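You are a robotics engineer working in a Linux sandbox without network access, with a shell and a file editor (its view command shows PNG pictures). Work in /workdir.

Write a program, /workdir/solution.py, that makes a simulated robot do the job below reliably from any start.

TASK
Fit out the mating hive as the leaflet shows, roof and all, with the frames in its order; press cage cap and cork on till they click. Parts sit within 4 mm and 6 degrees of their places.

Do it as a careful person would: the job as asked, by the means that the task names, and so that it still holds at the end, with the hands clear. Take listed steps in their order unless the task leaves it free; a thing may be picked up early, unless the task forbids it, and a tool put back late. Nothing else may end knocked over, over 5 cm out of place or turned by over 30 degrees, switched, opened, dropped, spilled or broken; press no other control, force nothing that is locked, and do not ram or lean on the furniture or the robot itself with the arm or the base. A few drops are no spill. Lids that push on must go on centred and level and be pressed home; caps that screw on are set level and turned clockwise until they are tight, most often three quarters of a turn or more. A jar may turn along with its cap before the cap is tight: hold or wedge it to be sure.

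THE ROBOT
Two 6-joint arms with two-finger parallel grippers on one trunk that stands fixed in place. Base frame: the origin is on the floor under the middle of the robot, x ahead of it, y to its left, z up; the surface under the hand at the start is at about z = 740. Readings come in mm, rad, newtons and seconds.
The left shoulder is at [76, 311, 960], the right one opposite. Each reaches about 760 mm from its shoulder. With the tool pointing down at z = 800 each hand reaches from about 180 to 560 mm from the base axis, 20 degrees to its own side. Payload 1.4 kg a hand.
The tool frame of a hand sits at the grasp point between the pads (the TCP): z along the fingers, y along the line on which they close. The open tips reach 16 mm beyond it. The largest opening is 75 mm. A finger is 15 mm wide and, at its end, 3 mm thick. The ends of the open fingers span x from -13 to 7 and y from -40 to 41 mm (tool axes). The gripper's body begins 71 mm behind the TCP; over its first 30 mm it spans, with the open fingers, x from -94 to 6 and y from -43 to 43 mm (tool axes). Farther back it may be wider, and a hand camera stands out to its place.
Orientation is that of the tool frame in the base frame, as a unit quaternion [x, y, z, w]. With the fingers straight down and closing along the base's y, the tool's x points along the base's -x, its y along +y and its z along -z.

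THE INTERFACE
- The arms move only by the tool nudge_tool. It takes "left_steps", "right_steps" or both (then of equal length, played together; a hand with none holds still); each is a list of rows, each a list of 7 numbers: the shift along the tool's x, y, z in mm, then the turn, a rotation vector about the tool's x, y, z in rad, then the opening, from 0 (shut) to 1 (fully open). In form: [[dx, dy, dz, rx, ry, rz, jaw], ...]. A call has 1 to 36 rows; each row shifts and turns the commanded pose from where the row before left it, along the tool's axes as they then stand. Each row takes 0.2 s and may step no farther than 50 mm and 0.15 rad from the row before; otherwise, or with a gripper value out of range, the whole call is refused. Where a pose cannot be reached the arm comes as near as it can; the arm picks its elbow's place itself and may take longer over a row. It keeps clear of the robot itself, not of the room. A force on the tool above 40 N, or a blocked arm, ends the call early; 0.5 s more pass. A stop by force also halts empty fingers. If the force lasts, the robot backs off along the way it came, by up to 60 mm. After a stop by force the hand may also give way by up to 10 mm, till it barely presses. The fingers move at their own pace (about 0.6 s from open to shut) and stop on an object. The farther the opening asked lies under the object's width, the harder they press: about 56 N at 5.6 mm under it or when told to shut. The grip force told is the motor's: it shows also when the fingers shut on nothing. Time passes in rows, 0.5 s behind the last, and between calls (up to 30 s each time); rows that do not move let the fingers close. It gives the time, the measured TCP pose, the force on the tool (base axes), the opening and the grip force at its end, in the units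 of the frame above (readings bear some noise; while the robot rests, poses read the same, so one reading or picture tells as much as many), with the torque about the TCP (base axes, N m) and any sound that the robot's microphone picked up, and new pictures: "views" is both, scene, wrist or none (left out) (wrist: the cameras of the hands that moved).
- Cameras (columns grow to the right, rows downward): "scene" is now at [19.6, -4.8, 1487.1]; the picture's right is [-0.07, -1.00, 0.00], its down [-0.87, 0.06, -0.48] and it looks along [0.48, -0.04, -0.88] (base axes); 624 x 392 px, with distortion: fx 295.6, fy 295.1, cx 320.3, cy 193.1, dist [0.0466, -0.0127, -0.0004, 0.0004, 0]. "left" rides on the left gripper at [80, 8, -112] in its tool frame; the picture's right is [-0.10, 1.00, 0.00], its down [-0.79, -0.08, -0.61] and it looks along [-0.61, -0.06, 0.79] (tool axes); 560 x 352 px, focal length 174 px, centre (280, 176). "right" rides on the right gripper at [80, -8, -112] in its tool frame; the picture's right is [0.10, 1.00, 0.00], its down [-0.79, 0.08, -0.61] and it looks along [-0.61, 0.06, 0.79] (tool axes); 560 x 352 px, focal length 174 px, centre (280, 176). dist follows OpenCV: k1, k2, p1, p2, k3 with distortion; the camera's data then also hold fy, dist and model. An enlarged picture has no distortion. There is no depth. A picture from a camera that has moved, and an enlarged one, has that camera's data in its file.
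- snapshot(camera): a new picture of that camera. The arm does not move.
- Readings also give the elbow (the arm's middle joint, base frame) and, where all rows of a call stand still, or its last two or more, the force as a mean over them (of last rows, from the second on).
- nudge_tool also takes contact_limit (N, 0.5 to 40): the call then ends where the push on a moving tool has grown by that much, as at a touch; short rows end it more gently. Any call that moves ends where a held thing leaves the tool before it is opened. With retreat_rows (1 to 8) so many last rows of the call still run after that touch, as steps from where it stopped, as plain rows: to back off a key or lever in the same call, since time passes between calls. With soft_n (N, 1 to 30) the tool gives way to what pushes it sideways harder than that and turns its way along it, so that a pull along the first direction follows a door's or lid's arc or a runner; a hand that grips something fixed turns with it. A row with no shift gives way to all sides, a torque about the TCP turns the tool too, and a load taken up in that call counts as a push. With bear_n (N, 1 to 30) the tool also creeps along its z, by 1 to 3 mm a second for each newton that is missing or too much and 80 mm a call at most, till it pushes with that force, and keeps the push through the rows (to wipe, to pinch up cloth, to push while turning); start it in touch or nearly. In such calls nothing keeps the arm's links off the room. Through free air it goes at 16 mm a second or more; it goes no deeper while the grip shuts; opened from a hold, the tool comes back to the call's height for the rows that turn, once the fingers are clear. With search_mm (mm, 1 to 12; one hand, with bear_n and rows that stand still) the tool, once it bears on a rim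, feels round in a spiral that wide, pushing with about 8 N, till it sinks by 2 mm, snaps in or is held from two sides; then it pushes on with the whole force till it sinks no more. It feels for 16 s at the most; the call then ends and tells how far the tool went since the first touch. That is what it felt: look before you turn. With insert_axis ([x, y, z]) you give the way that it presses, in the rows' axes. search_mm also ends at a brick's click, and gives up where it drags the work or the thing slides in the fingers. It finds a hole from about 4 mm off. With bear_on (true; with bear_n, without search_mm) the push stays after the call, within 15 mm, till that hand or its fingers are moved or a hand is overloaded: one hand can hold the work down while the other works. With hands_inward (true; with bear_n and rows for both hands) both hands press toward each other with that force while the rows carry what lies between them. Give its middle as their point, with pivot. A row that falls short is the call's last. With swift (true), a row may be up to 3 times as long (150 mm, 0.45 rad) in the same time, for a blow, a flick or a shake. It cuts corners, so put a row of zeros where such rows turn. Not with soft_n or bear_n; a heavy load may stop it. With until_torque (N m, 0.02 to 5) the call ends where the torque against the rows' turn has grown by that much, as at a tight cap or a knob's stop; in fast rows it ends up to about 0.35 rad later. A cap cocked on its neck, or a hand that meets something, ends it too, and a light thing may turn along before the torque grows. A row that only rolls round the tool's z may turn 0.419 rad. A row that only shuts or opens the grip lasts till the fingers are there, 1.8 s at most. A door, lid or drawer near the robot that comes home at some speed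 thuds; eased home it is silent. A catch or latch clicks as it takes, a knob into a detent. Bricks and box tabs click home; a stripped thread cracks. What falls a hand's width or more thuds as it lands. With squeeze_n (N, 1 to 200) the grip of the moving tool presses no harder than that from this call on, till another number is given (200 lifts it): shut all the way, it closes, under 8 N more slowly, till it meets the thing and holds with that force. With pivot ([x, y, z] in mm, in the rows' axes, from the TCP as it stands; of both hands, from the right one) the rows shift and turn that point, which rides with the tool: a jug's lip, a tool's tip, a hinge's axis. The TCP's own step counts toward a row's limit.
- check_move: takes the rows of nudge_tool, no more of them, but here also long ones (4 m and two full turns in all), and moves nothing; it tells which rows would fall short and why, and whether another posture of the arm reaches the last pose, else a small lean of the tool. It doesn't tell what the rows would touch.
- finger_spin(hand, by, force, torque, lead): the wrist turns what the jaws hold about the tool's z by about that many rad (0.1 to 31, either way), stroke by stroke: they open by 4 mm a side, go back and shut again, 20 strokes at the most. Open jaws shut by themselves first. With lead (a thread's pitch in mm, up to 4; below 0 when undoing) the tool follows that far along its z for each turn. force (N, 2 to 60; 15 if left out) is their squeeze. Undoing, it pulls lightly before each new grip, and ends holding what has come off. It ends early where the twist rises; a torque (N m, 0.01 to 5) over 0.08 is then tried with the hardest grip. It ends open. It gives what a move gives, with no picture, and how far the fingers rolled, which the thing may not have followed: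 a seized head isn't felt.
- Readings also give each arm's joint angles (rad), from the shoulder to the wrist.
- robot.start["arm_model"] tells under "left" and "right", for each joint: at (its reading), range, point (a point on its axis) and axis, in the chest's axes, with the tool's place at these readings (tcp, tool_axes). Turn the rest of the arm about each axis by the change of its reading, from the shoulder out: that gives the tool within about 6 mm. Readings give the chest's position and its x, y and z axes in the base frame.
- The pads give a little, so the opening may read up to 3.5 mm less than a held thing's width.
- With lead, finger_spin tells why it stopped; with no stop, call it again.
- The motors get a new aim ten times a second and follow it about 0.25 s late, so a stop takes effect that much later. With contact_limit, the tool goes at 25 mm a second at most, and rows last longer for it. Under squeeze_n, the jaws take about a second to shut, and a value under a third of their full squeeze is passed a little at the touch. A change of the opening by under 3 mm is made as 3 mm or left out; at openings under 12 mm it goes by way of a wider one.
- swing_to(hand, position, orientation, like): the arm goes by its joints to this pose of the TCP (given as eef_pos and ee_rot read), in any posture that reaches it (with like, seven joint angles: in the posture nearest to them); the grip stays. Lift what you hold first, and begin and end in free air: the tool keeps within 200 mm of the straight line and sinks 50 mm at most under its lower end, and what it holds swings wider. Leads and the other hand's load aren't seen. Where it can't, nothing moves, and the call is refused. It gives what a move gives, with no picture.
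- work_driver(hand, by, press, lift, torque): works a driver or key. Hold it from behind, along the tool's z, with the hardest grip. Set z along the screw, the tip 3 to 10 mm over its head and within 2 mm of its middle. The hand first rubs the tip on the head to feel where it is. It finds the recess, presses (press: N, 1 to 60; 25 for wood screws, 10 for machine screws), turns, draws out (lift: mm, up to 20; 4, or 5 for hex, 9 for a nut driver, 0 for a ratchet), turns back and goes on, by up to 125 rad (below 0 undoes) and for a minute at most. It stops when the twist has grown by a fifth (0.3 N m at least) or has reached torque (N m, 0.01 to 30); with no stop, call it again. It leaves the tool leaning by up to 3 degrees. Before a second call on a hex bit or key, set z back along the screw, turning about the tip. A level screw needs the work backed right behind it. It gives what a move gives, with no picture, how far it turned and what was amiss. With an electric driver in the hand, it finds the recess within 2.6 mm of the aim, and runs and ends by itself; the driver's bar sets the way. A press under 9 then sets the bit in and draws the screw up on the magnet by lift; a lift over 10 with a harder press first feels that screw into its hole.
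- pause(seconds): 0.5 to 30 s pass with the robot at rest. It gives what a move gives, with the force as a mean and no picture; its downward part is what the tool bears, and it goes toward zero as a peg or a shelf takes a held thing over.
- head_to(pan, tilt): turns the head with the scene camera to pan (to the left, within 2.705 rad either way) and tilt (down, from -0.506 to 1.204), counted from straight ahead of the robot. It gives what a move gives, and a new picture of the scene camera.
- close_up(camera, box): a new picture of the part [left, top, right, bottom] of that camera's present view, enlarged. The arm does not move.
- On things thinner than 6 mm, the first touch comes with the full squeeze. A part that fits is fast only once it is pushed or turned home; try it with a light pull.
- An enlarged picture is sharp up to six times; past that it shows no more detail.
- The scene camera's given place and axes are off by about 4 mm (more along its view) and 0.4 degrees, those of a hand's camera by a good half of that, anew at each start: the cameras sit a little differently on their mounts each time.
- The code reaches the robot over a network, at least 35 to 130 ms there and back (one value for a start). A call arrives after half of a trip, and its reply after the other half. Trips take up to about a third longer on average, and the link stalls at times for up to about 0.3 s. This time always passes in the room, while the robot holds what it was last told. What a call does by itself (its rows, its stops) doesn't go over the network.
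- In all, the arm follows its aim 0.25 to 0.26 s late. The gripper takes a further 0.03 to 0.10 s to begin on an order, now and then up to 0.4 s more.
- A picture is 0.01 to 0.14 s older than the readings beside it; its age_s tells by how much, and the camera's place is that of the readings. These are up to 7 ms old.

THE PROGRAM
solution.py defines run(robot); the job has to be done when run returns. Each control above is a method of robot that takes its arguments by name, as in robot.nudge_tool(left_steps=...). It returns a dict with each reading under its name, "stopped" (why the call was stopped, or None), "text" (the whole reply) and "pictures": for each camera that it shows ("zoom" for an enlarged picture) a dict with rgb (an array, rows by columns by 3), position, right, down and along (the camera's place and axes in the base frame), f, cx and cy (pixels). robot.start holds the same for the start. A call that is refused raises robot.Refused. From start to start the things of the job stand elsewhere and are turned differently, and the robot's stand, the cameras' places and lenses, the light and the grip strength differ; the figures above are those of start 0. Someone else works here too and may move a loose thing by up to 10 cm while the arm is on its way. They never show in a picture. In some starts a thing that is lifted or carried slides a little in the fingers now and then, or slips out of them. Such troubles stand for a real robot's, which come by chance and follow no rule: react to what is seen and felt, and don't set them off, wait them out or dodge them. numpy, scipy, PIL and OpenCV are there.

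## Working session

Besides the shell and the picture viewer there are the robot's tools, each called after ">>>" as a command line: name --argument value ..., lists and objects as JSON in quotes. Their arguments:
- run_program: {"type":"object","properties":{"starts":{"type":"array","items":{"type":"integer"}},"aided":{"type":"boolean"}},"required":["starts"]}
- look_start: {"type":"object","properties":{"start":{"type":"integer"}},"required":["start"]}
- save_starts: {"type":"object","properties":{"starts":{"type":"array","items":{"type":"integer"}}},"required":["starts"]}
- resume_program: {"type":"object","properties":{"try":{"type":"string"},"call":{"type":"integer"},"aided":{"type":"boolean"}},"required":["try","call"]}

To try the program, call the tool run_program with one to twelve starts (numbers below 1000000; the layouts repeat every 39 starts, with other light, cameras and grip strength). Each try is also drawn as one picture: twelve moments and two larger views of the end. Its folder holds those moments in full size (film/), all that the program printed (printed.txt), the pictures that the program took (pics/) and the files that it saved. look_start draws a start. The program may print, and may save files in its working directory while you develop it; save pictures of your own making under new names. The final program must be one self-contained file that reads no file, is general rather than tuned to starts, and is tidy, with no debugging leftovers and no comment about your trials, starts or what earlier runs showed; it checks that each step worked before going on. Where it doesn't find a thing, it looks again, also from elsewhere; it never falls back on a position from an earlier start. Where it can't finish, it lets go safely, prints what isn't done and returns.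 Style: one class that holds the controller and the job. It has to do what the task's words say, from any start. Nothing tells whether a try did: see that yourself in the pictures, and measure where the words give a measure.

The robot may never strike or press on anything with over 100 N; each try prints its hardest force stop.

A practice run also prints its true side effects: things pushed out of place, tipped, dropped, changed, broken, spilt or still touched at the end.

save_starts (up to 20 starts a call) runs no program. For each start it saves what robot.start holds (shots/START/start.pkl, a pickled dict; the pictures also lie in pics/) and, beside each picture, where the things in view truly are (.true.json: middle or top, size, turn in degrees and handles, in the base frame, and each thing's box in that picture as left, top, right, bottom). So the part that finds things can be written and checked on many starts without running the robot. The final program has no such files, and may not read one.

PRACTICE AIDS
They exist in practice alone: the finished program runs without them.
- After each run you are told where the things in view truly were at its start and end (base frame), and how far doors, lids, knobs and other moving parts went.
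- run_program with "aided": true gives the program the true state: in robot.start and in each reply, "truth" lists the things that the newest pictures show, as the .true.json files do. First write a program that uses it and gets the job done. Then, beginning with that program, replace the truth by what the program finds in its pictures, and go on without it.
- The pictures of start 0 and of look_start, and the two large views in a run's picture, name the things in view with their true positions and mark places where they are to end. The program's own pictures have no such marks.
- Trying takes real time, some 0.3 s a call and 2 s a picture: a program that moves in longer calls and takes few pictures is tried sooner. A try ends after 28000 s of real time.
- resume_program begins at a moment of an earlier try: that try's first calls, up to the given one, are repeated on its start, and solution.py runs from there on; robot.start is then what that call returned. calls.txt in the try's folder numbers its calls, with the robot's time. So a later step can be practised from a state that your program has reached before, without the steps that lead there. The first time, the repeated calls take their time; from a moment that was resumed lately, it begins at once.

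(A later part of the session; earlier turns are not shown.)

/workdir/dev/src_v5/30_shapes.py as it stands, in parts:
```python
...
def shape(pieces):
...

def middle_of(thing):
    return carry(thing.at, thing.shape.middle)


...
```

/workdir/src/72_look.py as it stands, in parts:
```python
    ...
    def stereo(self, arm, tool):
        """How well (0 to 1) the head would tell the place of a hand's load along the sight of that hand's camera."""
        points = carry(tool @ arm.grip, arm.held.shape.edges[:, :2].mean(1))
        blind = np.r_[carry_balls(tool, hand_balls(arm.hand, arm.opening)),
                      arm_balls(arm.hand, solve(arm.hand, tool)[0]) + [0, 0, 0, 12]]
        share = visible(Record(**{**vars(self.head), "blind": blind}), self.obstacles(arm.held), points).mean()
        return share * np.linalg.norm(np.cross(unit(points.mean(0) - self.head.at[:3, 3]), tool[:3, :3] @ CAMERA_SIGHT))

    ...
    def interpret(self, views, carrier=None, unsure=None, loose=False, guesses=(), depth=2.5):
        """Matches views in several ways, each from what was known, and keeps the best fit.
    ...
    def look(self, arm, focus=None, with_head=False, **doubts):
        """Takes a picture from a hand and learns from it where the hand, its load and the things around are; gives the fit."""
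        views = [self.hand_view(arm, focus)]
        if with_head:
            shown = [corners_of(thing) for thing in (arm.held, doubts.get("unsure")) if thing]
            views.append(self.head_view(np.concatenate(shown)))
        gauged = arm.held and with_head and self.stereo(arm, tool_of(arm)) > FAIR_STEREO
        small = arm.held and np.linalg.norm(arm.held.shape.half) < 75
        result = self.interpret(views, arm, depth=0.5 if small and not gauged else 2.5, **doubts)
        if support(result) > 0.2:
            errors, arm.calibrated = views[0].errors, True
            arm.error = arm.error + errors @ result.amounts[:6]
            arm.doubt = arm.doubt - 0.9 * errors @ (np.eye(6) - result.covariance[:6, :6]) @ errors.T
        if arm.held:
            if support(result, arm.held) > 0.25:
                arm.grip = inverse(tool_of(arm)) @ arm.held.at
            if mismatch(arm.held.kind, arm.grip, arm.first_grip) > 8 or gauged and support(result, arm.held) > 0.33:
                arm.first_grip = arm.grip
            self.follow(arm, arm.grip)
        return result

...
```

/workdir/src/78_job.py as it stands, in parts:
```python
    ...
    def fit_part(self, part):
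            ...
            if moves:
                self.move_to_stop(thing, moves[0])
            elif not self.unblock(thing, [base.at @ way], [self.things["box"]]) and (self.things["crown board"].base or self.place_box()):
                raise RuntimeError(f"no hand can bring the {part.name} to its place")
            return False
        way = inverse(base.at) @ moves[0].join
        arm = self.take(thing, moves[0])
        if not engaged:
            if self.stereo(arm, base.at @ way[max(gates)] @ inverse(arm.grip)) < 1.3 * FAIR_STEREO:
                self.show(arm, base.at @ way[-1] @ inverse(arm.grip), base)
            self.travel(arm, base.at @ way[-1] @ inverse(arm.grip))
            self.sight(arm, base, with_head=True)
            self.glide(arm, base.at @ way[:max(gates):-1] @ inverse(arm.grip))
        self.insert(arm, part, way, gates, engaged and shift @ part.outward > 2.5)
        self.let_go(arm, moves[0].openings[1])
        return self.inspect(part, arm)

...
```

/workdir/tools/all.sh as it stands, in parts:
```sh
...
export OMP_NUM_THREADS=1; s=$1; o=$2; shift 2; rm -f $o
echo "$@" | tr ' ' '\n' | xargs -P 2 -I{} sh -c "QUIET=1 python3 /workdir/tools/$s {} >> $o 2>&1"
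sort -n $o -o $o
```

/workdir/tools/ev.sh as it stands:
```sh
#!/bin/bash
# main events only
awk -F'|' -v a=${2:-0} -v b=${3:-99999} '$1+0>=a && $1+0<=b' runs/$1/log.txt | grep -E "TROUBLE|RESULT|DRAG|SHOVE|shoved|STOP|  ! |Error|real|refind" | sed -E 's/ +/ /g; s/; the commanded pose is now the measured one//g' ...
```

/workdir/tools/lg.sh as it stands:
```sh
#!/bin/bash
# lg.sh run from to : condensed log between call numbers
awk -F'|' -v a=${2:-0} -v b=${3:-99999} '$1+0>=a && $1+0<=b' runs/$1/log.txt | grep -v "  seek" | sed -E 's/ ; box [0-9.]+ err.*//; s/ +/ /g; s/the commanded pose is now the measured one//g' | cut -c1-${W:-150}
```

```bash
cd /workdir && cat > /tmp/e3.py <<'EOF'
import sys; sys.path[:0]=['/workdir/tools','/workdir']; from ed import *
sub('30_shapes.py','def middle_of(','''def is_small(thing):
    return np.linalg.norm(thing.shape.half) < 75


def middle_of(''')
sub('72_look.py','''        small = arm.held and np.linalg.norm(arm.held.shape.half) < 75
        result = self.interpret(views, arm, depth=0.5 if small and not gauged else 2.5, **doubts)''','''        result = self.interpret(views, arm, depth=0.5 if arm.held and is_small(arm.held) and not gauged else 2.5, **doubts)''')
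sub('78_job.py','if self.stereo(arm, base.at','if is_small(thing) and self.stereo(arm, base.at')
EOF
python3 /tmp/e3.py && python3 build.py hooks full && cat tools/top.py tools/diag.py tools/all.sh; cd tools; python3 - <<'EOF'
import cv2,numpy as np
ims=[cv2.imread('/tmp/f/%d.png'%k) for k in (0,1,10,13,21,28,5,36,4)]
print(ims[0].shape)
cv2.imwrite('/tmp/m.png',np.vstack([np.hstack(ims[i:i+3]) for i in (0,3,6)]))
EOF
```

```text
from data import *
def top(things,extra=(),balls=(),k=.7,title=''):
    im=np.full((int(760*k),int(1400*k),3),235,np.uint8); P=lambda p:np.c_[(700-p[:,1])*k,(860-p[:,0])*k].round().astype(np.int32)
    col={'yellow':(60,190,210),'wood':(130,180,210),'ply':(150,190,215),'oak':(90,130,170),'dark':(50,60,80),'green':(60,140,40),'white':(255,255,255),'red':(30,30,220),'steel':(150,150,150),'zinc':(160,150,140),'paper':(250,250,250),'lemon':(0,240,240),'orange':(0,130,250),'brown':(30,60,100),'cork':(120,160,200),'comb':(30,80,120),'table':(200,200,255),'black':(0,0,0)}
    names=list(COLOURS); items=[(carry(t.at,p.corners),col[names[p.paint]]) for t in [*things,*extra] for p in t.shape.pieces]
    for c,co in sorted(items,key=lambda e:e[0][:,2].max()):
        h=cv2.convexHull(P(c)); cv2.fillConvexPoly(im,h,co); cv2.polylines(im,[h],True,(0,0,0),1)
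    for b in np.reshape(balls,(-1,4)): cv2.circle(im,tuple(map(int,P(b[None])[0])),max(1,int(b[3]*k)),(255,0,0),1)
    for h in HANDS:
        for r in (520,690): cv2.circle(im,tuple(map(int,P(shoulder(h)[None])[0])),int(r*k),(180,180,180),1)
    cv2.putText(im,title,(5,15),0,.5,(0,0,0)); return im
from mock import *
for k in map(int,sys.argv[1:]):
    m=failed(k); part=next(p for p in STEPS if not m.things[p.name].base); th=m.things[part.name]; g=grasps_of(part.kind)
    way=m.things[part.base].at@part.way; obs=m.obstacles(th); fixed=[o for o in obs if o.base or o.kind not in CLEARING]
    f=lambda h:'%s%.0f'%(h.hand[0],h.cost) if h else '-'
    t=time.time()
    print(k,part.name,'pick',[f(best_hold(g,lifting_way(th.kind,th.at,o),o)) for o in (obs,fixed,[x for x in fixed if x.kind!='box'],[])],'goal',[f(best_hold(g,way,o)) for o in (obs,fixed)],
      'own',[o.name for o in obs if not o.base and o.kind!='box' and gaps(carry_balls(way,filling(th.kind)),[o]).min()<0],'stops',len(m.stops_for(th)),'plan',bool(m.plan(th,[way])),len(g.tools),'%.1fs'%(time.time()-t))
#!/bin/bash
# all.sh script out starts...
export OMP_NUM_THREADS=1; s=$1; o=$2; shift 2; rm -f $o
echo "$@" | tr ' ' '\n' | xargs -P 2 -I{} sh -c "QUIET=1 python3 /workdir/tools/$s {} >> $o 2>&1"
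sort -n $o -o $o
(319, 588, 3)
```

View /tmp/m.png

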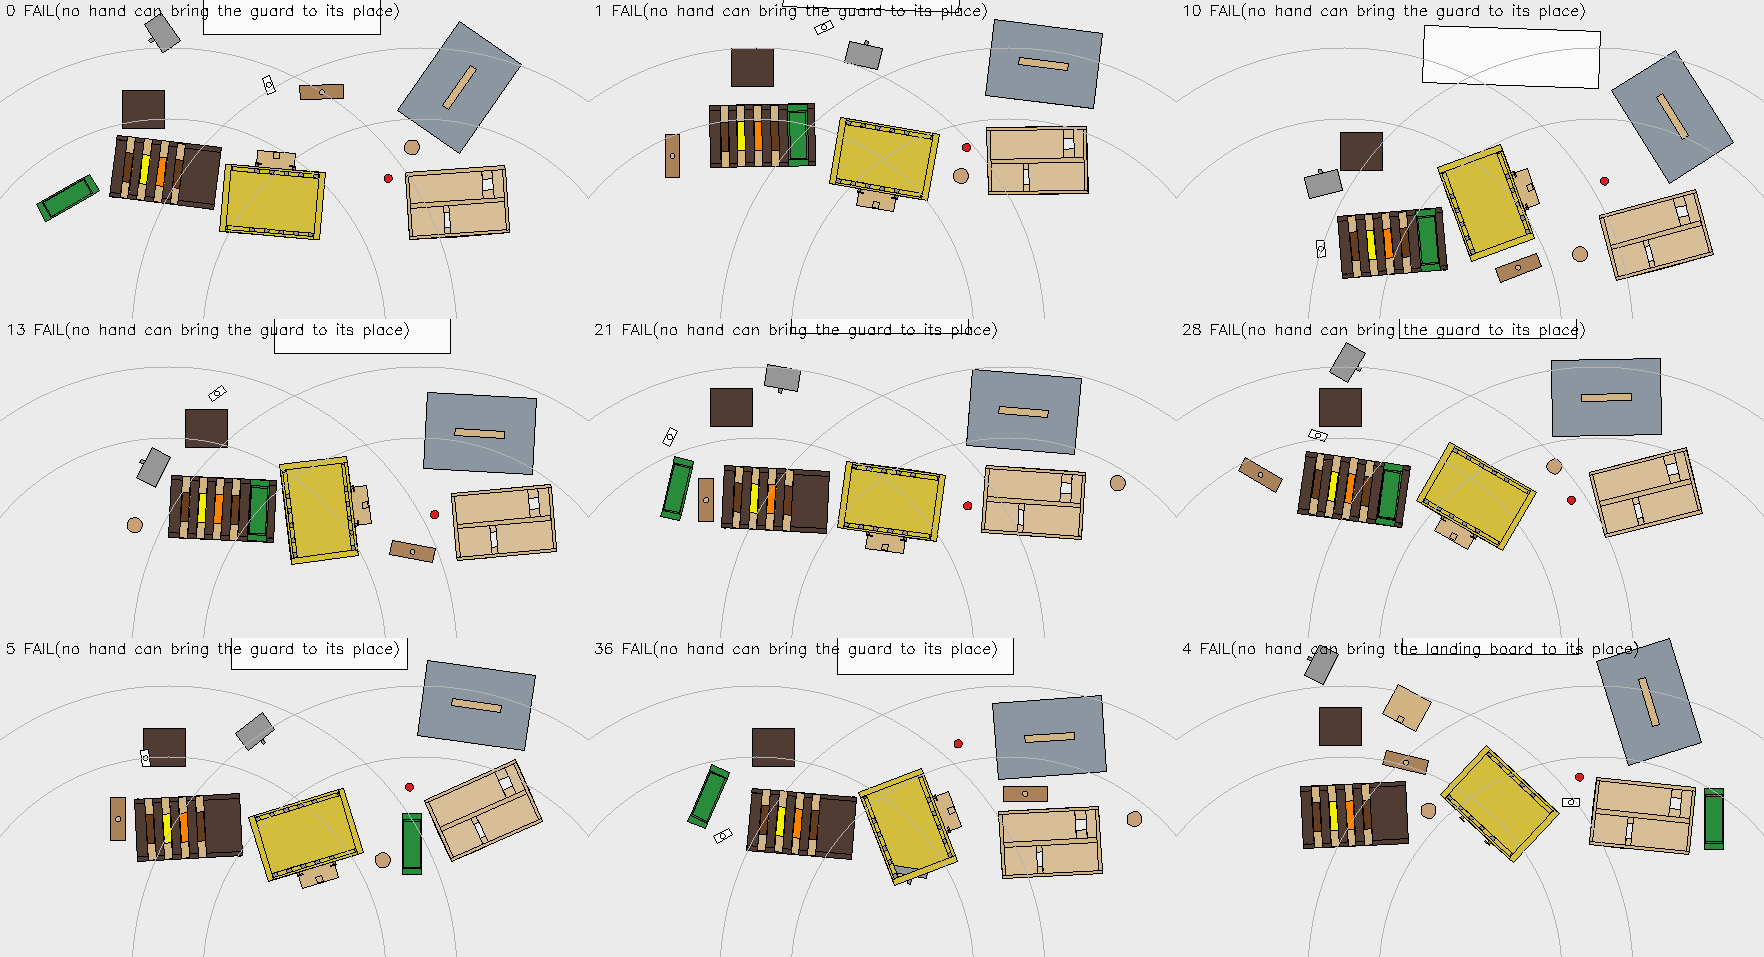

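>>> run_program --starts '[2,20,29,9]' --aided true

```text
start 2: the program ran to its end; ended at 1517 s after 1096 calls; force stops 0; side effects: none; picture: runs/028_start2/film.png
truly, at the start (base frame, mm): hive box middle [469.0, -38.0, 807.0], turned -89.0 degrees; landing board middle [561.0, 196.0, 753.0], turned -91.0 degrees; foundation frame middle [375.0, 308.0, 797.0], turned -95.0 degrees; brood frame middle [368.0, 228.0, 797.0], turned -95.0 degrees; brood frame middle [378.0, 348.0, 797.0], turned -95.0 degrees; honey frame middle [371.0, 268.0, 797.0], turned -95.0 degrees; frame feeder middle [363.0, 173.0, 797.0], turned -95.0 degrees; feeder float middle [319.0, 37.0, 782.0], turned 6.0 degrees; crown board middle [380.0, -362.0, 755.0], turned -91.0 degrees; queen cage middle [749.0, 131.0, 776.0], turned 101.0 degrees; hive roof middle [619.0, -341.0, 773.0], turned 93.0 degrees; feed cork middle [329.0, -109.0, 752.0], turned -165.0 degrees; frame rack middle [370.0, 258.0, 787.0], turned -95.0 degrees; parts block middle [600.0, 310.0, 752.0], turned -90.0 degrees
truly, at the end (base frame, mm): hive box middle [413.0, -85.0, 807.0], turned -139.0 degrees; landing board middle [363.0, -28.0, 759.0], turned -139.0 degrees; mouse guard middle [353.0, -18.0, 794.0], turned -139.0 degrees; hive roof middle [417.0, -88.0, 900.0], turned -139.0 degrees; frame rack middle [366.0, 256.0, 787.0], turned -96.0 degrees
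The hive is fitted out.

start 20: the program ran to its end; ended at 2228 s after 944 calls; force stops 0; side effects: none; picture: runs/028_start20/film.png
truly, at the start (base frame, mm): hive box middle [436.0, 50.0, 807.0], turned -90.0 degrees; landing board middle [545.0, 288.0, 753.0], turned -9.0 degrees; mouse guard middle [428.0, 572.0, 745.0], turned 158.0 degrees; foundation frame middle [366.0, 400.0, 797.0], turned -88.0 degrees; brood frame middle [369.0, 320.0, 797.0], turned -88.0 degrees; brood frame middle [364.0, 440.0, 797.0], turned -88.0 degrees; honey frame middle [367.0, 360.0, 797.0], turned -88.0 degrees; frame feeder middle [370.0, 265.0, 797.0], turned -88.0 degrees; feeder float middle [295.0, 87.0, 782.0], turned -1.0 degrees; crown board middle [325.0, -298.0, 755.0], turned -91.0 degrees; queen cage middle [530.0, 500.0, 776.0], turned 41.0 degrees; hive roof middle [546.0, -264.0, 773.0], turned -99.0 degrees; cage cap middle [363.0, -111.0, 746.0], turned -8.0 degrees; feed cork middle [258.0, 177.0, 752.0], turned -6.0 degrees; frame rack middle [367.0, 350.0, 787.0], turned -88.0 degrees; parts block middle [550.0, 410.0, 752.0], turned -90.0 degrees
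truly, at the end (base frame, mm): hive box middle [361.0, 3.0, 807.0], turned 174.0 degrees; landing board middle [368.0, 78.0, 759.0], turned 174.0 degrees; mouse guard middle [370.0, 92.0, 794.0], turned 174.0 degrees; foundation frame middle [440.0, -9.0, 824.0], turned 174.0 degrees; brood frame middle [370.0, -2.0, 824.0], turned 174.0 degrees; brood frame middle [406.0, -7.0, 824.0], turned 174.0 degrees; honey frame middle [336.0, 0.0, 824.0], turned 174.0 degrees; frame feeder middle [288.0, 5.0, 824.0], turned 174.0 degrees; feeder float middle [288.0, 4.0, 823.0], turned -7.0 degrees; crown board middle [325.0, -298.0, 755.0], turned -91.0 degrees; queen cage middle [530.0, 500.0, 776.0], turned 41.0 degrees; hive roof middle [546.0, -264.0, 773.0], turned -99.0 degrees; cage cap middle [363.0, -111.0, 746.0], turned -8.0 degrees; feed cork middle [258.0, 177.0, 752.0], turned -6.0 degrees; frame rack middle [367.0, 350.0, 787.0], turned -88.0 degrees
Trouble: the left arm was stopped in row 7 (left hand): the held thing left the tool; the commanded pose is now the measured one.
Trouble: the float is gone.
Trouble: the float is gone.
Trouble: the float isn't between the fingers.
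Trouble: the float isn't between the fingers.
Trouble: nothing is seen of the float.
Trouble: nothing is seen of the float.
Trouble: the fingers met something by the float.
Trouble: no hand can bring the float to its place.
Not fitted: float, crown board, cage, cork, cap, roof.

start 29: the program ran to its end; ended at 3226 s after 1057 calls; force stops 1, the hardest at 40 N; side effects: mh block was pushed out of place; picture: runs/028_start29/film.png
truly, at the start (base frame, mm): hive box middle [434.0, -48.0, 807.0], turned -90.0 degrees; landing board middle [582.0, 79.0, 753.0], turned 94.0 degrees; foundation frame middle [399.0, 285.0, 797.0], turned -103.0 degrees; brood frame middle [381.0, 207.0, 797.0], turned -103.0 degrees; brood frame middle [408.0, 324.0, 797.0], turned -103.0 degrees; honey frame middle [390.0, 246.0, 797.0], turned -103.0 degrees; frame feeder middle [368.0, 153.0, 797.0], turned -103.0 degrees; feeder float middle [278.0, -96.0, 782.0], turned 151.0 degrees; crown board middle [320.0, -463.0, 755.0], turned 93.0 degrees; queen cage middle [297.0, 412.0, 776.0], turned -44.0 degrees; hive roof middle [534.0, -331.0, 773.0], turned -82.0 degrees; feed cork middle [332.0, -273.0, 752.0], turned 49.0 degrees; frame rack middle [387.0, 236.0, 787.0], turned -103.0 degrees; parts block middle [550.0, 310.0, 752.0], turned -90.0 degrees
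truly, at the end (base frame, mm): hive box middle [389.0, -106.0, 807.0], turned -151.0 degrees; landing board middle [353.0, -40.0, 759.0], turned -151.0 degrees; mouse guard middle [346.0, -28.0, 794.0], turned -151.0 degrees; foundation frame middle [462.0, -72.0, 824.0], turned -151.0 degrees; brood frame middle [432.0, -89.0, 824.0], turned -151.0 degrees; brood frame middle [647.0, 158.0, 796.0], turned -161.0 degrees; honey frame middle [572.0, 143.0, 797.0], turned -154.0 degrees; frame feeder middle [445.0, 115.0, 797.0], turned -169.0 degrees; feeder float middle [432.0, 455.0, 782.0], turned -180.0 degrees; crown board middle [320.0, -463.0, 755.0], turned 93.0 degrees; queen cage middle [297.0, 412.0, 776.0], turned -44.0 degrees; hive roof middle [534.0, -331.0, 773.0], turned -82.0 degrees; feed cork middle [332.0, -273.0, 752.0], turned 49.0 degrees
Trouble: the foundation frame doesn't go in.
Trouble: the foundation frame is gone.
Trouble: nothing is seen of the foundation frame.
Trouble: nothing is seen of the foundation frame.
Trouble: nothing is seen of the foundation frame.
Trouble: nothing is seen of the foundation frame.
Trouble: the brood frame is gone.
Trouble: the second brood frame is gone.
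Trouble: nothing is seen of the second brood frame.
Trouble: nothing is seen of the second brood frame.
Trouble: nothing is seen of the second brood frame.
Trouble: nothing is seen of the second brood frame.
Trouble: nothing is seen of the second brood frame.
Trouble: nothing is seen of the second brood frame.
Trouble: nothing is seen of the second brood frame.
Not fitted: second brood frame, honey frame, feeder, float, crown board, cage, cork, cap, roof.

start 9: the program ran to its end; ended at 223 s after 89 calls; force stops 0; side effects: none; picture: runs/028_start9/film.png
truly, at the start (base frame, mm): hive box middle [409.0, 9.0, 807.0], turned -100.0 degrees; landing board middle [477.0, 230.0, 753.0], turned 93.0 degrees; mouse guard middle [516.0, 478.0, 760.0], turned -114.0 degrees; foundation frame middle [305.0, 433.0, 797.0], turned -86.0 degrees; brood frame middle [311.0, 353.0, 797.0], turned -86.0 degrees; brood frame middle [303.0, 473.0, 797.0], turned -86.0 degrees; honey frame middle [308.0, 393.0, 797.0], turned -86.0 degrees; frame feeder middle [315.0, 299.0, 797.0], turned -86.0 degrees; feeder float middle [236.0, 149.0, 782.0], turned 128.0 degrees; crown board middle [304.0, -292.0, 755.0], turned -88.0 degrees; queen cage middle [589.0, 183.0, 776.0], turned 51.0 degrees; hive roof middle [555.0, -331.0, 773.0], turned -7.0 degrees; cage cap middle [605.0, -154.0, 746.0], turned 107.0 degrees; feed cork middle [236.0, -18.0, 752.0], turned -166.0 degrees; frame rack middle [309.0, 383.0, 787.0], turned -86.0 degrees; parts block middle [461.0, 443.0, 752.0], turned -88.0 degrees
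truly, at the end (base frame, mm): hive box middle [409.0, 9.0, 807.0], turned -100.0 degrees; landing board middle [477.0, 230.0, 753.0], turned 93.0 degrees; mouse guard middle [516.0, 478.0, 760.0], turned -114.0 degrees; foundation frame middle [305.0, 433.0, 797.0], turned -86.0 degrees; brood frame middle [311.0, 353.0, 797.0], turned -86.0 degrees; brood frame middle [303.0, 473.0, 797.0], turned -86.0 degrees; honey frame middle [308.0, 393.0, 797.0], turned -86.0 degrees; frame feeder middle [315.0, 299.0, 797.0], turned -86.0 degrees; feeder float middle [236.0, 149.0, 782.0], turned 128.0 degrees; crown board middle [304.0, -292.0, 755.0], turned -88.0 degrees; queen cage middle [589.0, 183.0, 776.0], turned 51.0 degrees; hive roof middle [563.0, -411.0, 773.0], turned -5.0 degrees; cage cap middle [605.0, -154.0, 746.0], turned 107.0 degrees; feed cork middle [236.0, -18.0, 752.0], turned -166.0 degrees; frame rack middle [309.0, 383.0, 787.0], turned -86.0 degrees; parts block middle [461.0, 443.0, 752.0], turned -88.0 degrees
Trouble: the cork is in the box's way.
Trouble: the cork is in the box's way.
Trouble: the cork is in the box's way.
Trouble: the cork is in the box's way.
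Trouble: the cork is in the box's way.
Trouble: the cork is in the box's way.
Trouble: the cork is in the box's way.
Trouble: the cork is in the box's way.
Not fitted: landing board, guard, foundation frame, brood frame, second brood frame, honey frame, feeder, float, crown board, cage, cork, cap, roof.
```

```bash
cd /workdir && for r in 2 20 29 9; do echo == $r; W=110 tools/ev.sh 028_start$r | head -48; done
```

```text
== 2
33|119 STOP cork [430 -580 740]
57|164 STOP float [490 460 740]
83|218 DRAG box [-80 20 0 0 0 -12]
97|251 SHOVE guard right [16 17 0] [19]
101|269 refind guard 0.40 [0 3 0 0 0 0] err[3.5 -0.7 1.3] tilt 60/60
108|284 shoved [14 15 0] [20]
108|284 STOP cap [510 -540 740]
136|341 DRAG box [40 -60 0 0 0 -36]
152|366 DRAG box [-40 0 0 0 0 0]
167|390 STOP landing board [550 160 740]
233|494 RESULT landing board True [0 -0.1 0] [0 0 0]
233|494 SHOVE guard left bearing [20 98 0] [0]
243|521 shoved [25 100 0] [0]
243|521 SHOVE guard left bearing [19 6 0] [0]
252|544 refind guard 0.43 [9 -17 0 0 0 -7] err[4.1 0.2 1.3] tilt 60/60
252|544 shoved [19 -9 0] [-19]
301|603 RESULT guard True [1.2 -0.7 0] [0 0 0.1]
374|680 RESULT foundation frame True [-1.3 1.2 0] [0 0 -0.1]
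464|769 RESULT brood frame True [0.1 1.2 0] [0 0 -0.6]
526|835 RESULT second brood frame True [-0.7 1.6 0] [0 0 -0.3]
577|892 RESULT honey frame True [0 -0.3 0] [0 0 -0.1]
577|892 STOP feeder [350 80 740]
669|999 RESULT feeder True [0.1 -0.1 0] [0 0 -0.1]
770|1101 RESULT float True [0.9 2 0] [0 0 0.5]
772|1108 RESULT foundation frame True [-0.6 1.9 0] [0 0 -0.1]
773|1108 RESULT brood frame True [0.1 1.3 0] [0 0 -0.5]
774|1108 RESULT second brood frame True [-0.9 1.7 0] [0 0 -0.2]
775|1108 RESULT honey frame True [-0.2 -0.1 0] [0 0 0]
776|1108 RESULT feeder True [-0.9 -1.1 0] [0 0 -0.1]
811|1148 RESULT crown board True [1.1 -0.3 0] [0 0 0.1]
811|1148 STOP cage [450 460 740]
817|1162 refind cage 0.36 [0 0 0 0 0 0] err[7.5 1.9 0.5]
839|1194 refind cage 0.44 [3 -2 0 0 0 -1] err[5.7 2.1 -0.5] tilt 1/0
891|1248 RESULT cage True [-0.1 0.8 0] [0 0 -0.1]
925|1304 ! nudge_tool None ['heard: snap']
930|1308 RESULT cork True [0 0 0] [0 0 0]
976|1357 ! nudge_tool None ['heard: snap']
981|1362 RESULT cap True [0 0 0] [0 0 0]
987|1373 RESULT crown board False [2.7 -1.6 0] [0 0 0.3]
1017|1399 RESULT crown board True [-0.1 -0.9 0] [0 0 0.2]
1017|1399 SHOVE roof right bearing [-60 1 0] [0]
1026|1420 shoved [-4 0 0] [1]
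1026|1420 SHOVE roof right bearing [-60 3 0] [0]
1038|1444 shoved [-54 3 0] [-3]
1088|1501 RESULT roof True [-2 0.9 0] [0 0 0]
1094|1512 RESULT landing board True [0.2 -0.2 0] [0 0 -0.1]
1096|1517 RESULT guard True [0.7 -0.6 0] [0 0 0.1]
1096|1517 real 1768 cpu 232
== 20
19|42 STOP float [330 580 740]
43|91 SHOVE guard left [9 -45 0] [27]
52|115 shoved [6 -42 0] [35]
52|115 DRAG box [-80 -40 0 0 0 -96]
69|151 STOP feeder [550 80 740]
135|251 RESULT landing board True [1.2 0 0] [0 0 0.2]
135|251 STOP guard [477 565 744]
205|347 RESULT guard True [-0.1 -0.6 0] [0 0 0.2]
295|448 RESULT foundation frame True [-0.6 -0.8 0] [0 0 -0.4]
360|522 RESULT brood frame True [-0.6 0.3 0] [0 0 0]
373|542 ! nudge_tool stopped in row 7 (left hand): the held thing left the tool ['stopped in row 7 (left hand)
374|543 TROUBLE the left arm was stopped in row 7 (left hand): the held thing left the tool
467|639 RESULT second brood frame True [-1.1 -0.2 0] [0 0 -0.4]
523|704 RESULT honey frame True [-1 1.1 0] [0 0 0]
585|771 RESULT feeder True [-0.5 1.1 0] [0 0 -0.4]
631|833 RESULT float False [0.5 -1.4 0] [0 0 0]
634|839 refind float 0.03 [0 0 0 0 0 0] rel[0.4 0.4 -1] TRUE[72.7 2.1 41.5] y179
638|844 refind float 0.02 [0 0 0 0 0 0] rel[0 0.3 -1] TRUE[72.7 2.1 41.5] y179
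638|844 TROUBLE the float is gone
677|1033 STOP float [361 542 788]
681|1069 refind float 0.10 [0 0 0 0 0 0] rel[-26.7 -143.4 40.9] tilt 0/136 TRUE[72.7 2.1 41.5] y179
681|1069 TROUBLE the float is gone
723|1266 STOP float [451 544 758]
727|1297 refind float 0.12 [0 0 0 0 0 0] rel[-86.9 -158 -48.7] tilt 0/155 TRUE[72.7 2.1 41.5] y179
737|1312 TROUBLE the float isn't between the fingers
749|1322 refind float 0.04 [0 0 0 0 0 0] rel[-79.2 -157.6 -50.8] tilt 0/156 TRUE[72.7 2.1 41.5] y179
778|1516 STOP float [451 544 758]
782|1551 refind float 0.13 [0 0 0 0 0 0] rel[-86.4 -157.1 -48.3] tilt 0/156 TRUE[72.7 2.1 41.5] y179
794|1567 TROUBLE the float isn't between the fingers
806|1577 refind float 0.01 [0 0 0 0 0 0] rel[-79.7 -156.5 -50] tilt 0/157 TRUE[72.7 2.1 41.5] y179
921|2187 STOP float [451 544 758]
924|2203 refind float 0.08 [0 0 0 0 0 0] rel[-81.9 -156.9 -50.7] tilt 0/158 TRUE[72.7 2.1 41.5] y179
932|2216 TROUBLE the fingers met something by the float
944|2227 TROUBLE no hand can bring the float to its place
944|2227 real 2767 cpu 970
== 29
19|44 STOP float [430 460 740]
44|93 DRAG box [-60 -40 0 0 0 -60]
50|105 refind box 0.47 [0 0 0 0 0 0] err[-3.2 1.4 0.5]
59|126 STOP landing board [510 420 740]
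87|172 STOP landing board [350 500 740]
188|319 RESULT landing board True [-0.8 -0.4 0] [0 0 0.3]
238|384 RESULT guard False [1.5 -6.5 29.5] [12.6 1.8 0]
281|446 RESULT guard True [-1 -0.3 0] [0 0 -0.2]
386|564 TROUBLE the foundation frame doesn't go in
402|586 refind foundation frame 0.13 [0 0 0 0 0 0] err[13.7 -5.2 -49] tilt 34/0
413|598 refind foundation frame 0.07 [0 0 0 0 0 0] err[13.7 0.8 -51] tilt 42/0
413|598 TROUBLE the foundation frame is gone
542|1262 refind feeder 0.71 [38 21 0 0 0 -29] err[-3 2.7 0]
581|1469 refind feeder 0.26 [0 0 0 0 0 0] err[-22.8 26.4 0]
657|1699 RESULT foundation frame True [-1.4 0.5 0] [0 0 -0.1]
660|1704 refind brood frame 0.02 [0 0 0 0 0 0] err[-92.4 196 0]
660|1704 TROUBLE the brood frame is gone
672|1714 refind feeder 0.74 [31 -57 0 0 0 -26] err[-1.9 2.5 0]
764|1874 ! nudge_tool stopped in row 3 (left hand): the force on the tool passed its limit at 40 N (the readin
770|1879 RESULT brood frame True [-0.5 0.9 0] [0 0 0]
773|1883 refind second brood frame 0.04 [0 0 0 0 0 0] err[-271.4 56.1 1] tilt 5/0
773|1883 TROUBLE the second brood frame is gone
1057|3226 real 4301 cpu 1937
== 9
35|138 TROUBLE the cork is in the box's way
47|168 refind roof 0.65 [9 -81 0 0 0 2] err[-4.3 -1.3 0]
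47|168 TROUBLE the cork is in the box's way
54|168 TROUBLE the cork is in the box's way
61|168 TROUBLE the cork is in the box's way
68|168 TROUBLE the cork is in the box's way
75|168 TROUBLE the cork is in the box's way
82|168 TROUBLE the cork is in the box's way
89|168 TROUBLE the cork is in the box's way
89|168 real 383 cpu 202
```

```bash
cd /workdir && W=170 tools/lg.sh 028_start20 585 680; echo; W=190 tools/lg.sh 028_start29 281 415
```

```text
585|771 look l [-0.9 0.3 -1.6] 0.68 feede 0.72 rel[-0.3 -0.4 -0.5] TRUE[74.8 1.4 37.5] y0
585|771 RESULT feeder True [-0.5 1.1 0] [0 0 -0.4]
585|771 PINCH float left cost 4.0 open [37 20] tool [0 0 79] z [0 2 -10] at [331 580 782]
587|780 look l [3 -7.4 -0.1] 0.61 float 0.64 err[-1.1 -0.3 0]
589|782 look l [1.5 1.1 -0.2] 0.65 float 0.65 err[-0.2 2.1 0]
590|783 settle 1.9>0.7/1
595|790 settle 3.4>2.0/3
596|791 opening 10.6
600|800 look l [4.6 2.3 -1.5] grip[-2 1 -3 1 1 1] 0.61 st0.45 float 0.50 rel[1.3 -0.3 0] TRUE[66.6 -6.6 152.5] y179 ; feede 0.72 rel[-0.4 -0.2 -0.5] TRUE[74.8 1.4 37.5] y
603|805 settle 2.8>1.7/1
605|805 look l [0.8 -0.3 1.5] grip[0 0 1 -1 0 0] 0.64 st0.45 float 0.60 rel[1.7 0.4 0.2] tilt 1/1 TRUE[72.9 0.1 137.5] y-180 ; feede 0.67 rel[-0.3 0 -0.5] TRUE[74.8 1.4 3
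606|807 settle 1.8>0.6/1
608|807 look l [-1.3 -0.4 -1.2] grip[0 0 0 0 -1 0] 0.65 st0.47 float 0.57 rel[1 0.3 -0.3] tilt 2/1 TRUE[74.7 2.3 137.5] y179 ; feede 0.77 rel[-0.2 -0.2 -0.5] TRUE[74.8 1.
609|809 settle 2.4>0.8/1
611|809 look l [-0.4 -0.5 0.1] grip[0 0 -1 0 1 0] 0.65 st0.44 float 0.59 rel[1.5 0.4 -0.2] tilt 2/0 TRUE[73.8 1.2 138.5] y179 ; feede 0.73 rel[-0.2 0 -0.5] TRUE[74.8 1.4 
622|823 feed True [-1.6 0.8 0.5 0 -0.2 -0.3] [1 -2 2]
627|827 look l [1.3 0.5 -0.2] 0.59 float 0.28 rel[8 0.3 11.6] tilt 0/5 TRUE[72.7 2.1 41.5] y179
629|833 look l [3 -2.4 1.1] 0.57 
631|833 look l [0.6 -0.4 -0.4] 0.60 float 0.25 rel[0.2 0 -1] TRUE[72.7 2.1 41.5] y179
631|833 RESULT float False [0.5 -1.4 0] [0 0 0]
631|833 PINCH float left cost 7.9 open [20 20] tool [0 2 88] z [0 -2 -10] at [285 0 822]
633|839 look l [3.4 4.9 -1] 0.59 float 0.29 rel[0.4 0.4 -1] TRUE[72.7 2.1 41.5] y179
634|839 refind float 0.03 [0 0 0 0 0 0] rel[0.4 0.4 -1] TRUE[72.7 2.1 41.5] y179
636|844 settle 2.5>1.1/1
637|844 look l [0.5 0.8 -0.1] 0.46 float 0.19 rel[0 0.3 -1] TRUE[72.7 2.1 41.5] y179
638|844 refind float 0.02 [0 0 0 0 0 0] rel[0 0.3 -1] TRUE[72.7 2.1 41.5] y179
638|844 opening 20.5
638|844 TROUBLE the float is gone
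643|855 SURVEY
652|866 look r [-2.7 -2.4 -0.8] 0.64 
656|889 look l [0.7 2.5 -1.8] 0.49 
660|927 look r [1.1 0.7 1.5] 0.63 
663|942 look r [-1.4 -0.7 -3.1] 0.65 
666|960 look r [2.6 1.9 0.2] 0.64 
669|993 look r [0.4 -1.2 1.5] 0.67 
672|1010 look r [1.8 1.1 -0.9] 0.70 
676|1033 look l [0.5 1.3 2] 0.51 
677|1033 STOP float [361 542 788]
677|1033 PINCH float left cost 3.5 open [26 37] tool [0 7 71] z [5 -4 -7] at [327 140 864]
680|1069 look l [-0.1 -1.1 -2.3] 0.45 float 0.18 rel[-26.7 -143.4 40.9] tilt 0/136 TRUE[72.7 2.1 41.5] y179

281|446 look r [-0.1 0.6 -0.9] 0.56 guard 0.46 rel[-0.5 0.2 -0.5] TRUE[-0.7 -81.5 26.5] y0
281|446 RESULT guard True [-1 -0.3 0] [0 0 -0.2]
281|446 PINCH foundation frame left cost 7.3 open [34 28] tool [0 8 98] z [6 -1 -8] at [396 287 797]
284|456 look l [1.4 1.9 3.8] 0.60 found 0.65 err[-2.1 2.5 0]
286|460 settle 4.6>1.1/1
287|460 look l [-0.2 -1 -0.1] 0.64 found 0.73 err[-2.1 2.4 0]
292|466 settle 3.6>0.4/3
293|468 opening 18.0
297|476 look l [-1.8 -0.7 -4] grip[-1 1 0 0 0 0] 0.63 st0.67 found 0.54 rel[-1.5 0.8 -0.2] tilt 3/3 TRUE[-71.3 -7.3 133.4] y0
301|482 settle 6.9>2.0/2
303|482 look l [-2.6 -1.6 -1.9] grip[0 0 0 0 0 0] 0.63 st0.69 found 0.53 rel[-1.3 1.2 -0.3] tilt 1/1 TRUE[-75.6 -2.6 135.4] y0
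305|484 settle 4.6>1.5/2
307|484 look l [0.5 -0.1 1.4] grip[0 0 0 0 0 0] 0.64 st0.69 found 0.54 rel[-1.6 1.8 0.2] tilt 1/1 TRUE[-78.6 0.2 141.4] y-1
308|486 settle 2.2>0.8/1
310|486 look l [0 0 -0.1] grip[0 0 0 0 0 0] 0.63 st0.69 found 0.53 rel[-1.5 1.7 0.7] tilt 1/0 TRUE[-78.2 -1.2 139.4] y-1
321|499 feed False [2.1 -1.5 6.3 -0.2 -0.8 0.1] [1 -1 4]
326|506 settle 5.9>2.3/3
328|506 look l [-1.2 -0.3 -1.1] grip[0 0 0 0 0 0] 0.63 st0.69 found 0.53 rel[-1.1 1.3 0] TRUE[-78.8 -4.3 136.4] y0
330|509 settle 3.3>0.9/2
332|509 look l [0.5 -0.3 1.5] grip[0 0 0 0 0 0] 0.64 st0.69 found 0.53 rel[-1.6 1.1 -0.2] TRUE[-79.6 -1.6 142.4] y0
341|520 feed False [3.3 -1.6 27.7 0.1 -0.5 0.1] [-1 -2 4]
345|526 settle 4.8>2.4/2
347|526 look l [0.4 0.4 -2] grip[0 0 0 0 0 0] 0.63 st0.69 found 0.53 rel[-0.8 0.3 0.3] TRUE[-78.6 0.2 133.4] y-1
348|527 settle 3.1>0.8/1
350|527 look l [-0.2 0 0] grip[0 0 0 0 0 0] 0.64 st0.70 found 0.54 rel[-1.2 1.4 0.3] TRUE[-78.6 0.2 138.4] y-1
360|539 feed False [2 -3 17.9 -0.1 0.1 -0.3] [-1 0 3]
365|546 settle 5.5>2.3/3
367|546 look l [0 -0.1 0.4] grip[0 0 0 0 0 0] 0.61 st0.70 found 0.53 rel[-1.1 1.5 0.1] TRUE[-78.7 -2 145.4] y0
371|551 settle 2.6>1.4/4
373|551 look l [-0.6 0.2 -2] grip[0 0 0 0 0 0] 0.63 st0.69 found 0.54 rel[-0.7 1.3 0.8] tilt 1/1 TRUE[-78.3 -3.4 134.4] y0
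377|556 settle 2.7>1.3/4
379|556 look l [0 -0.3 0.7] grip[0 0 0 0 0 0] 0.63 st0.70 found 0.54 rel[-1 1.5 0.6] TRUE[-78.7 -2 137.4] y0
386|564 feed False [0.9 -0.4 49.8 0.2 0.4 -0.2] [1 -1 3]
386|564 TROUBLE the foundation frame doesn't go in
390|573 look l [1.5 -1.1 3.1] grip[1 0 0 0 0 0] 0.62 found 0.58 err[-1.4 3.1 0.2] tilt 1/1
394|579 settle 31.1>20.4/3
397|582 feed False [18.1 -2.1 45.1 0 0.6 -0.3] [-8 0 10]
401|586 look l [2.5 -2 3.1] 0.51 found 0.32 err[13.7 -5.2 -49] tilt 34/0
402|586 refind foundation frame 0.13 [0 0 0 0 0 0] err[13.7 -5.2 -49] tilt 34/0
403|592 SURVEY
410|592 PINCH foundation frame left cost 12.6 open [28 28] tool [0 30 98] z [6 -2 -8] at [408 281 797]
412|598 look l [-0.8 1.9 0.5] 0.46 found 0.15 err[13.7 0.8 -51] tilt 42/0
413|598 refind foundation frame 0.07 [0 0 0 0 0 0] err[13.7 0.8 -51] tilt 42/0
413|598 opening 27.7
413|598 TROUBLE the foundation frame is gone
```

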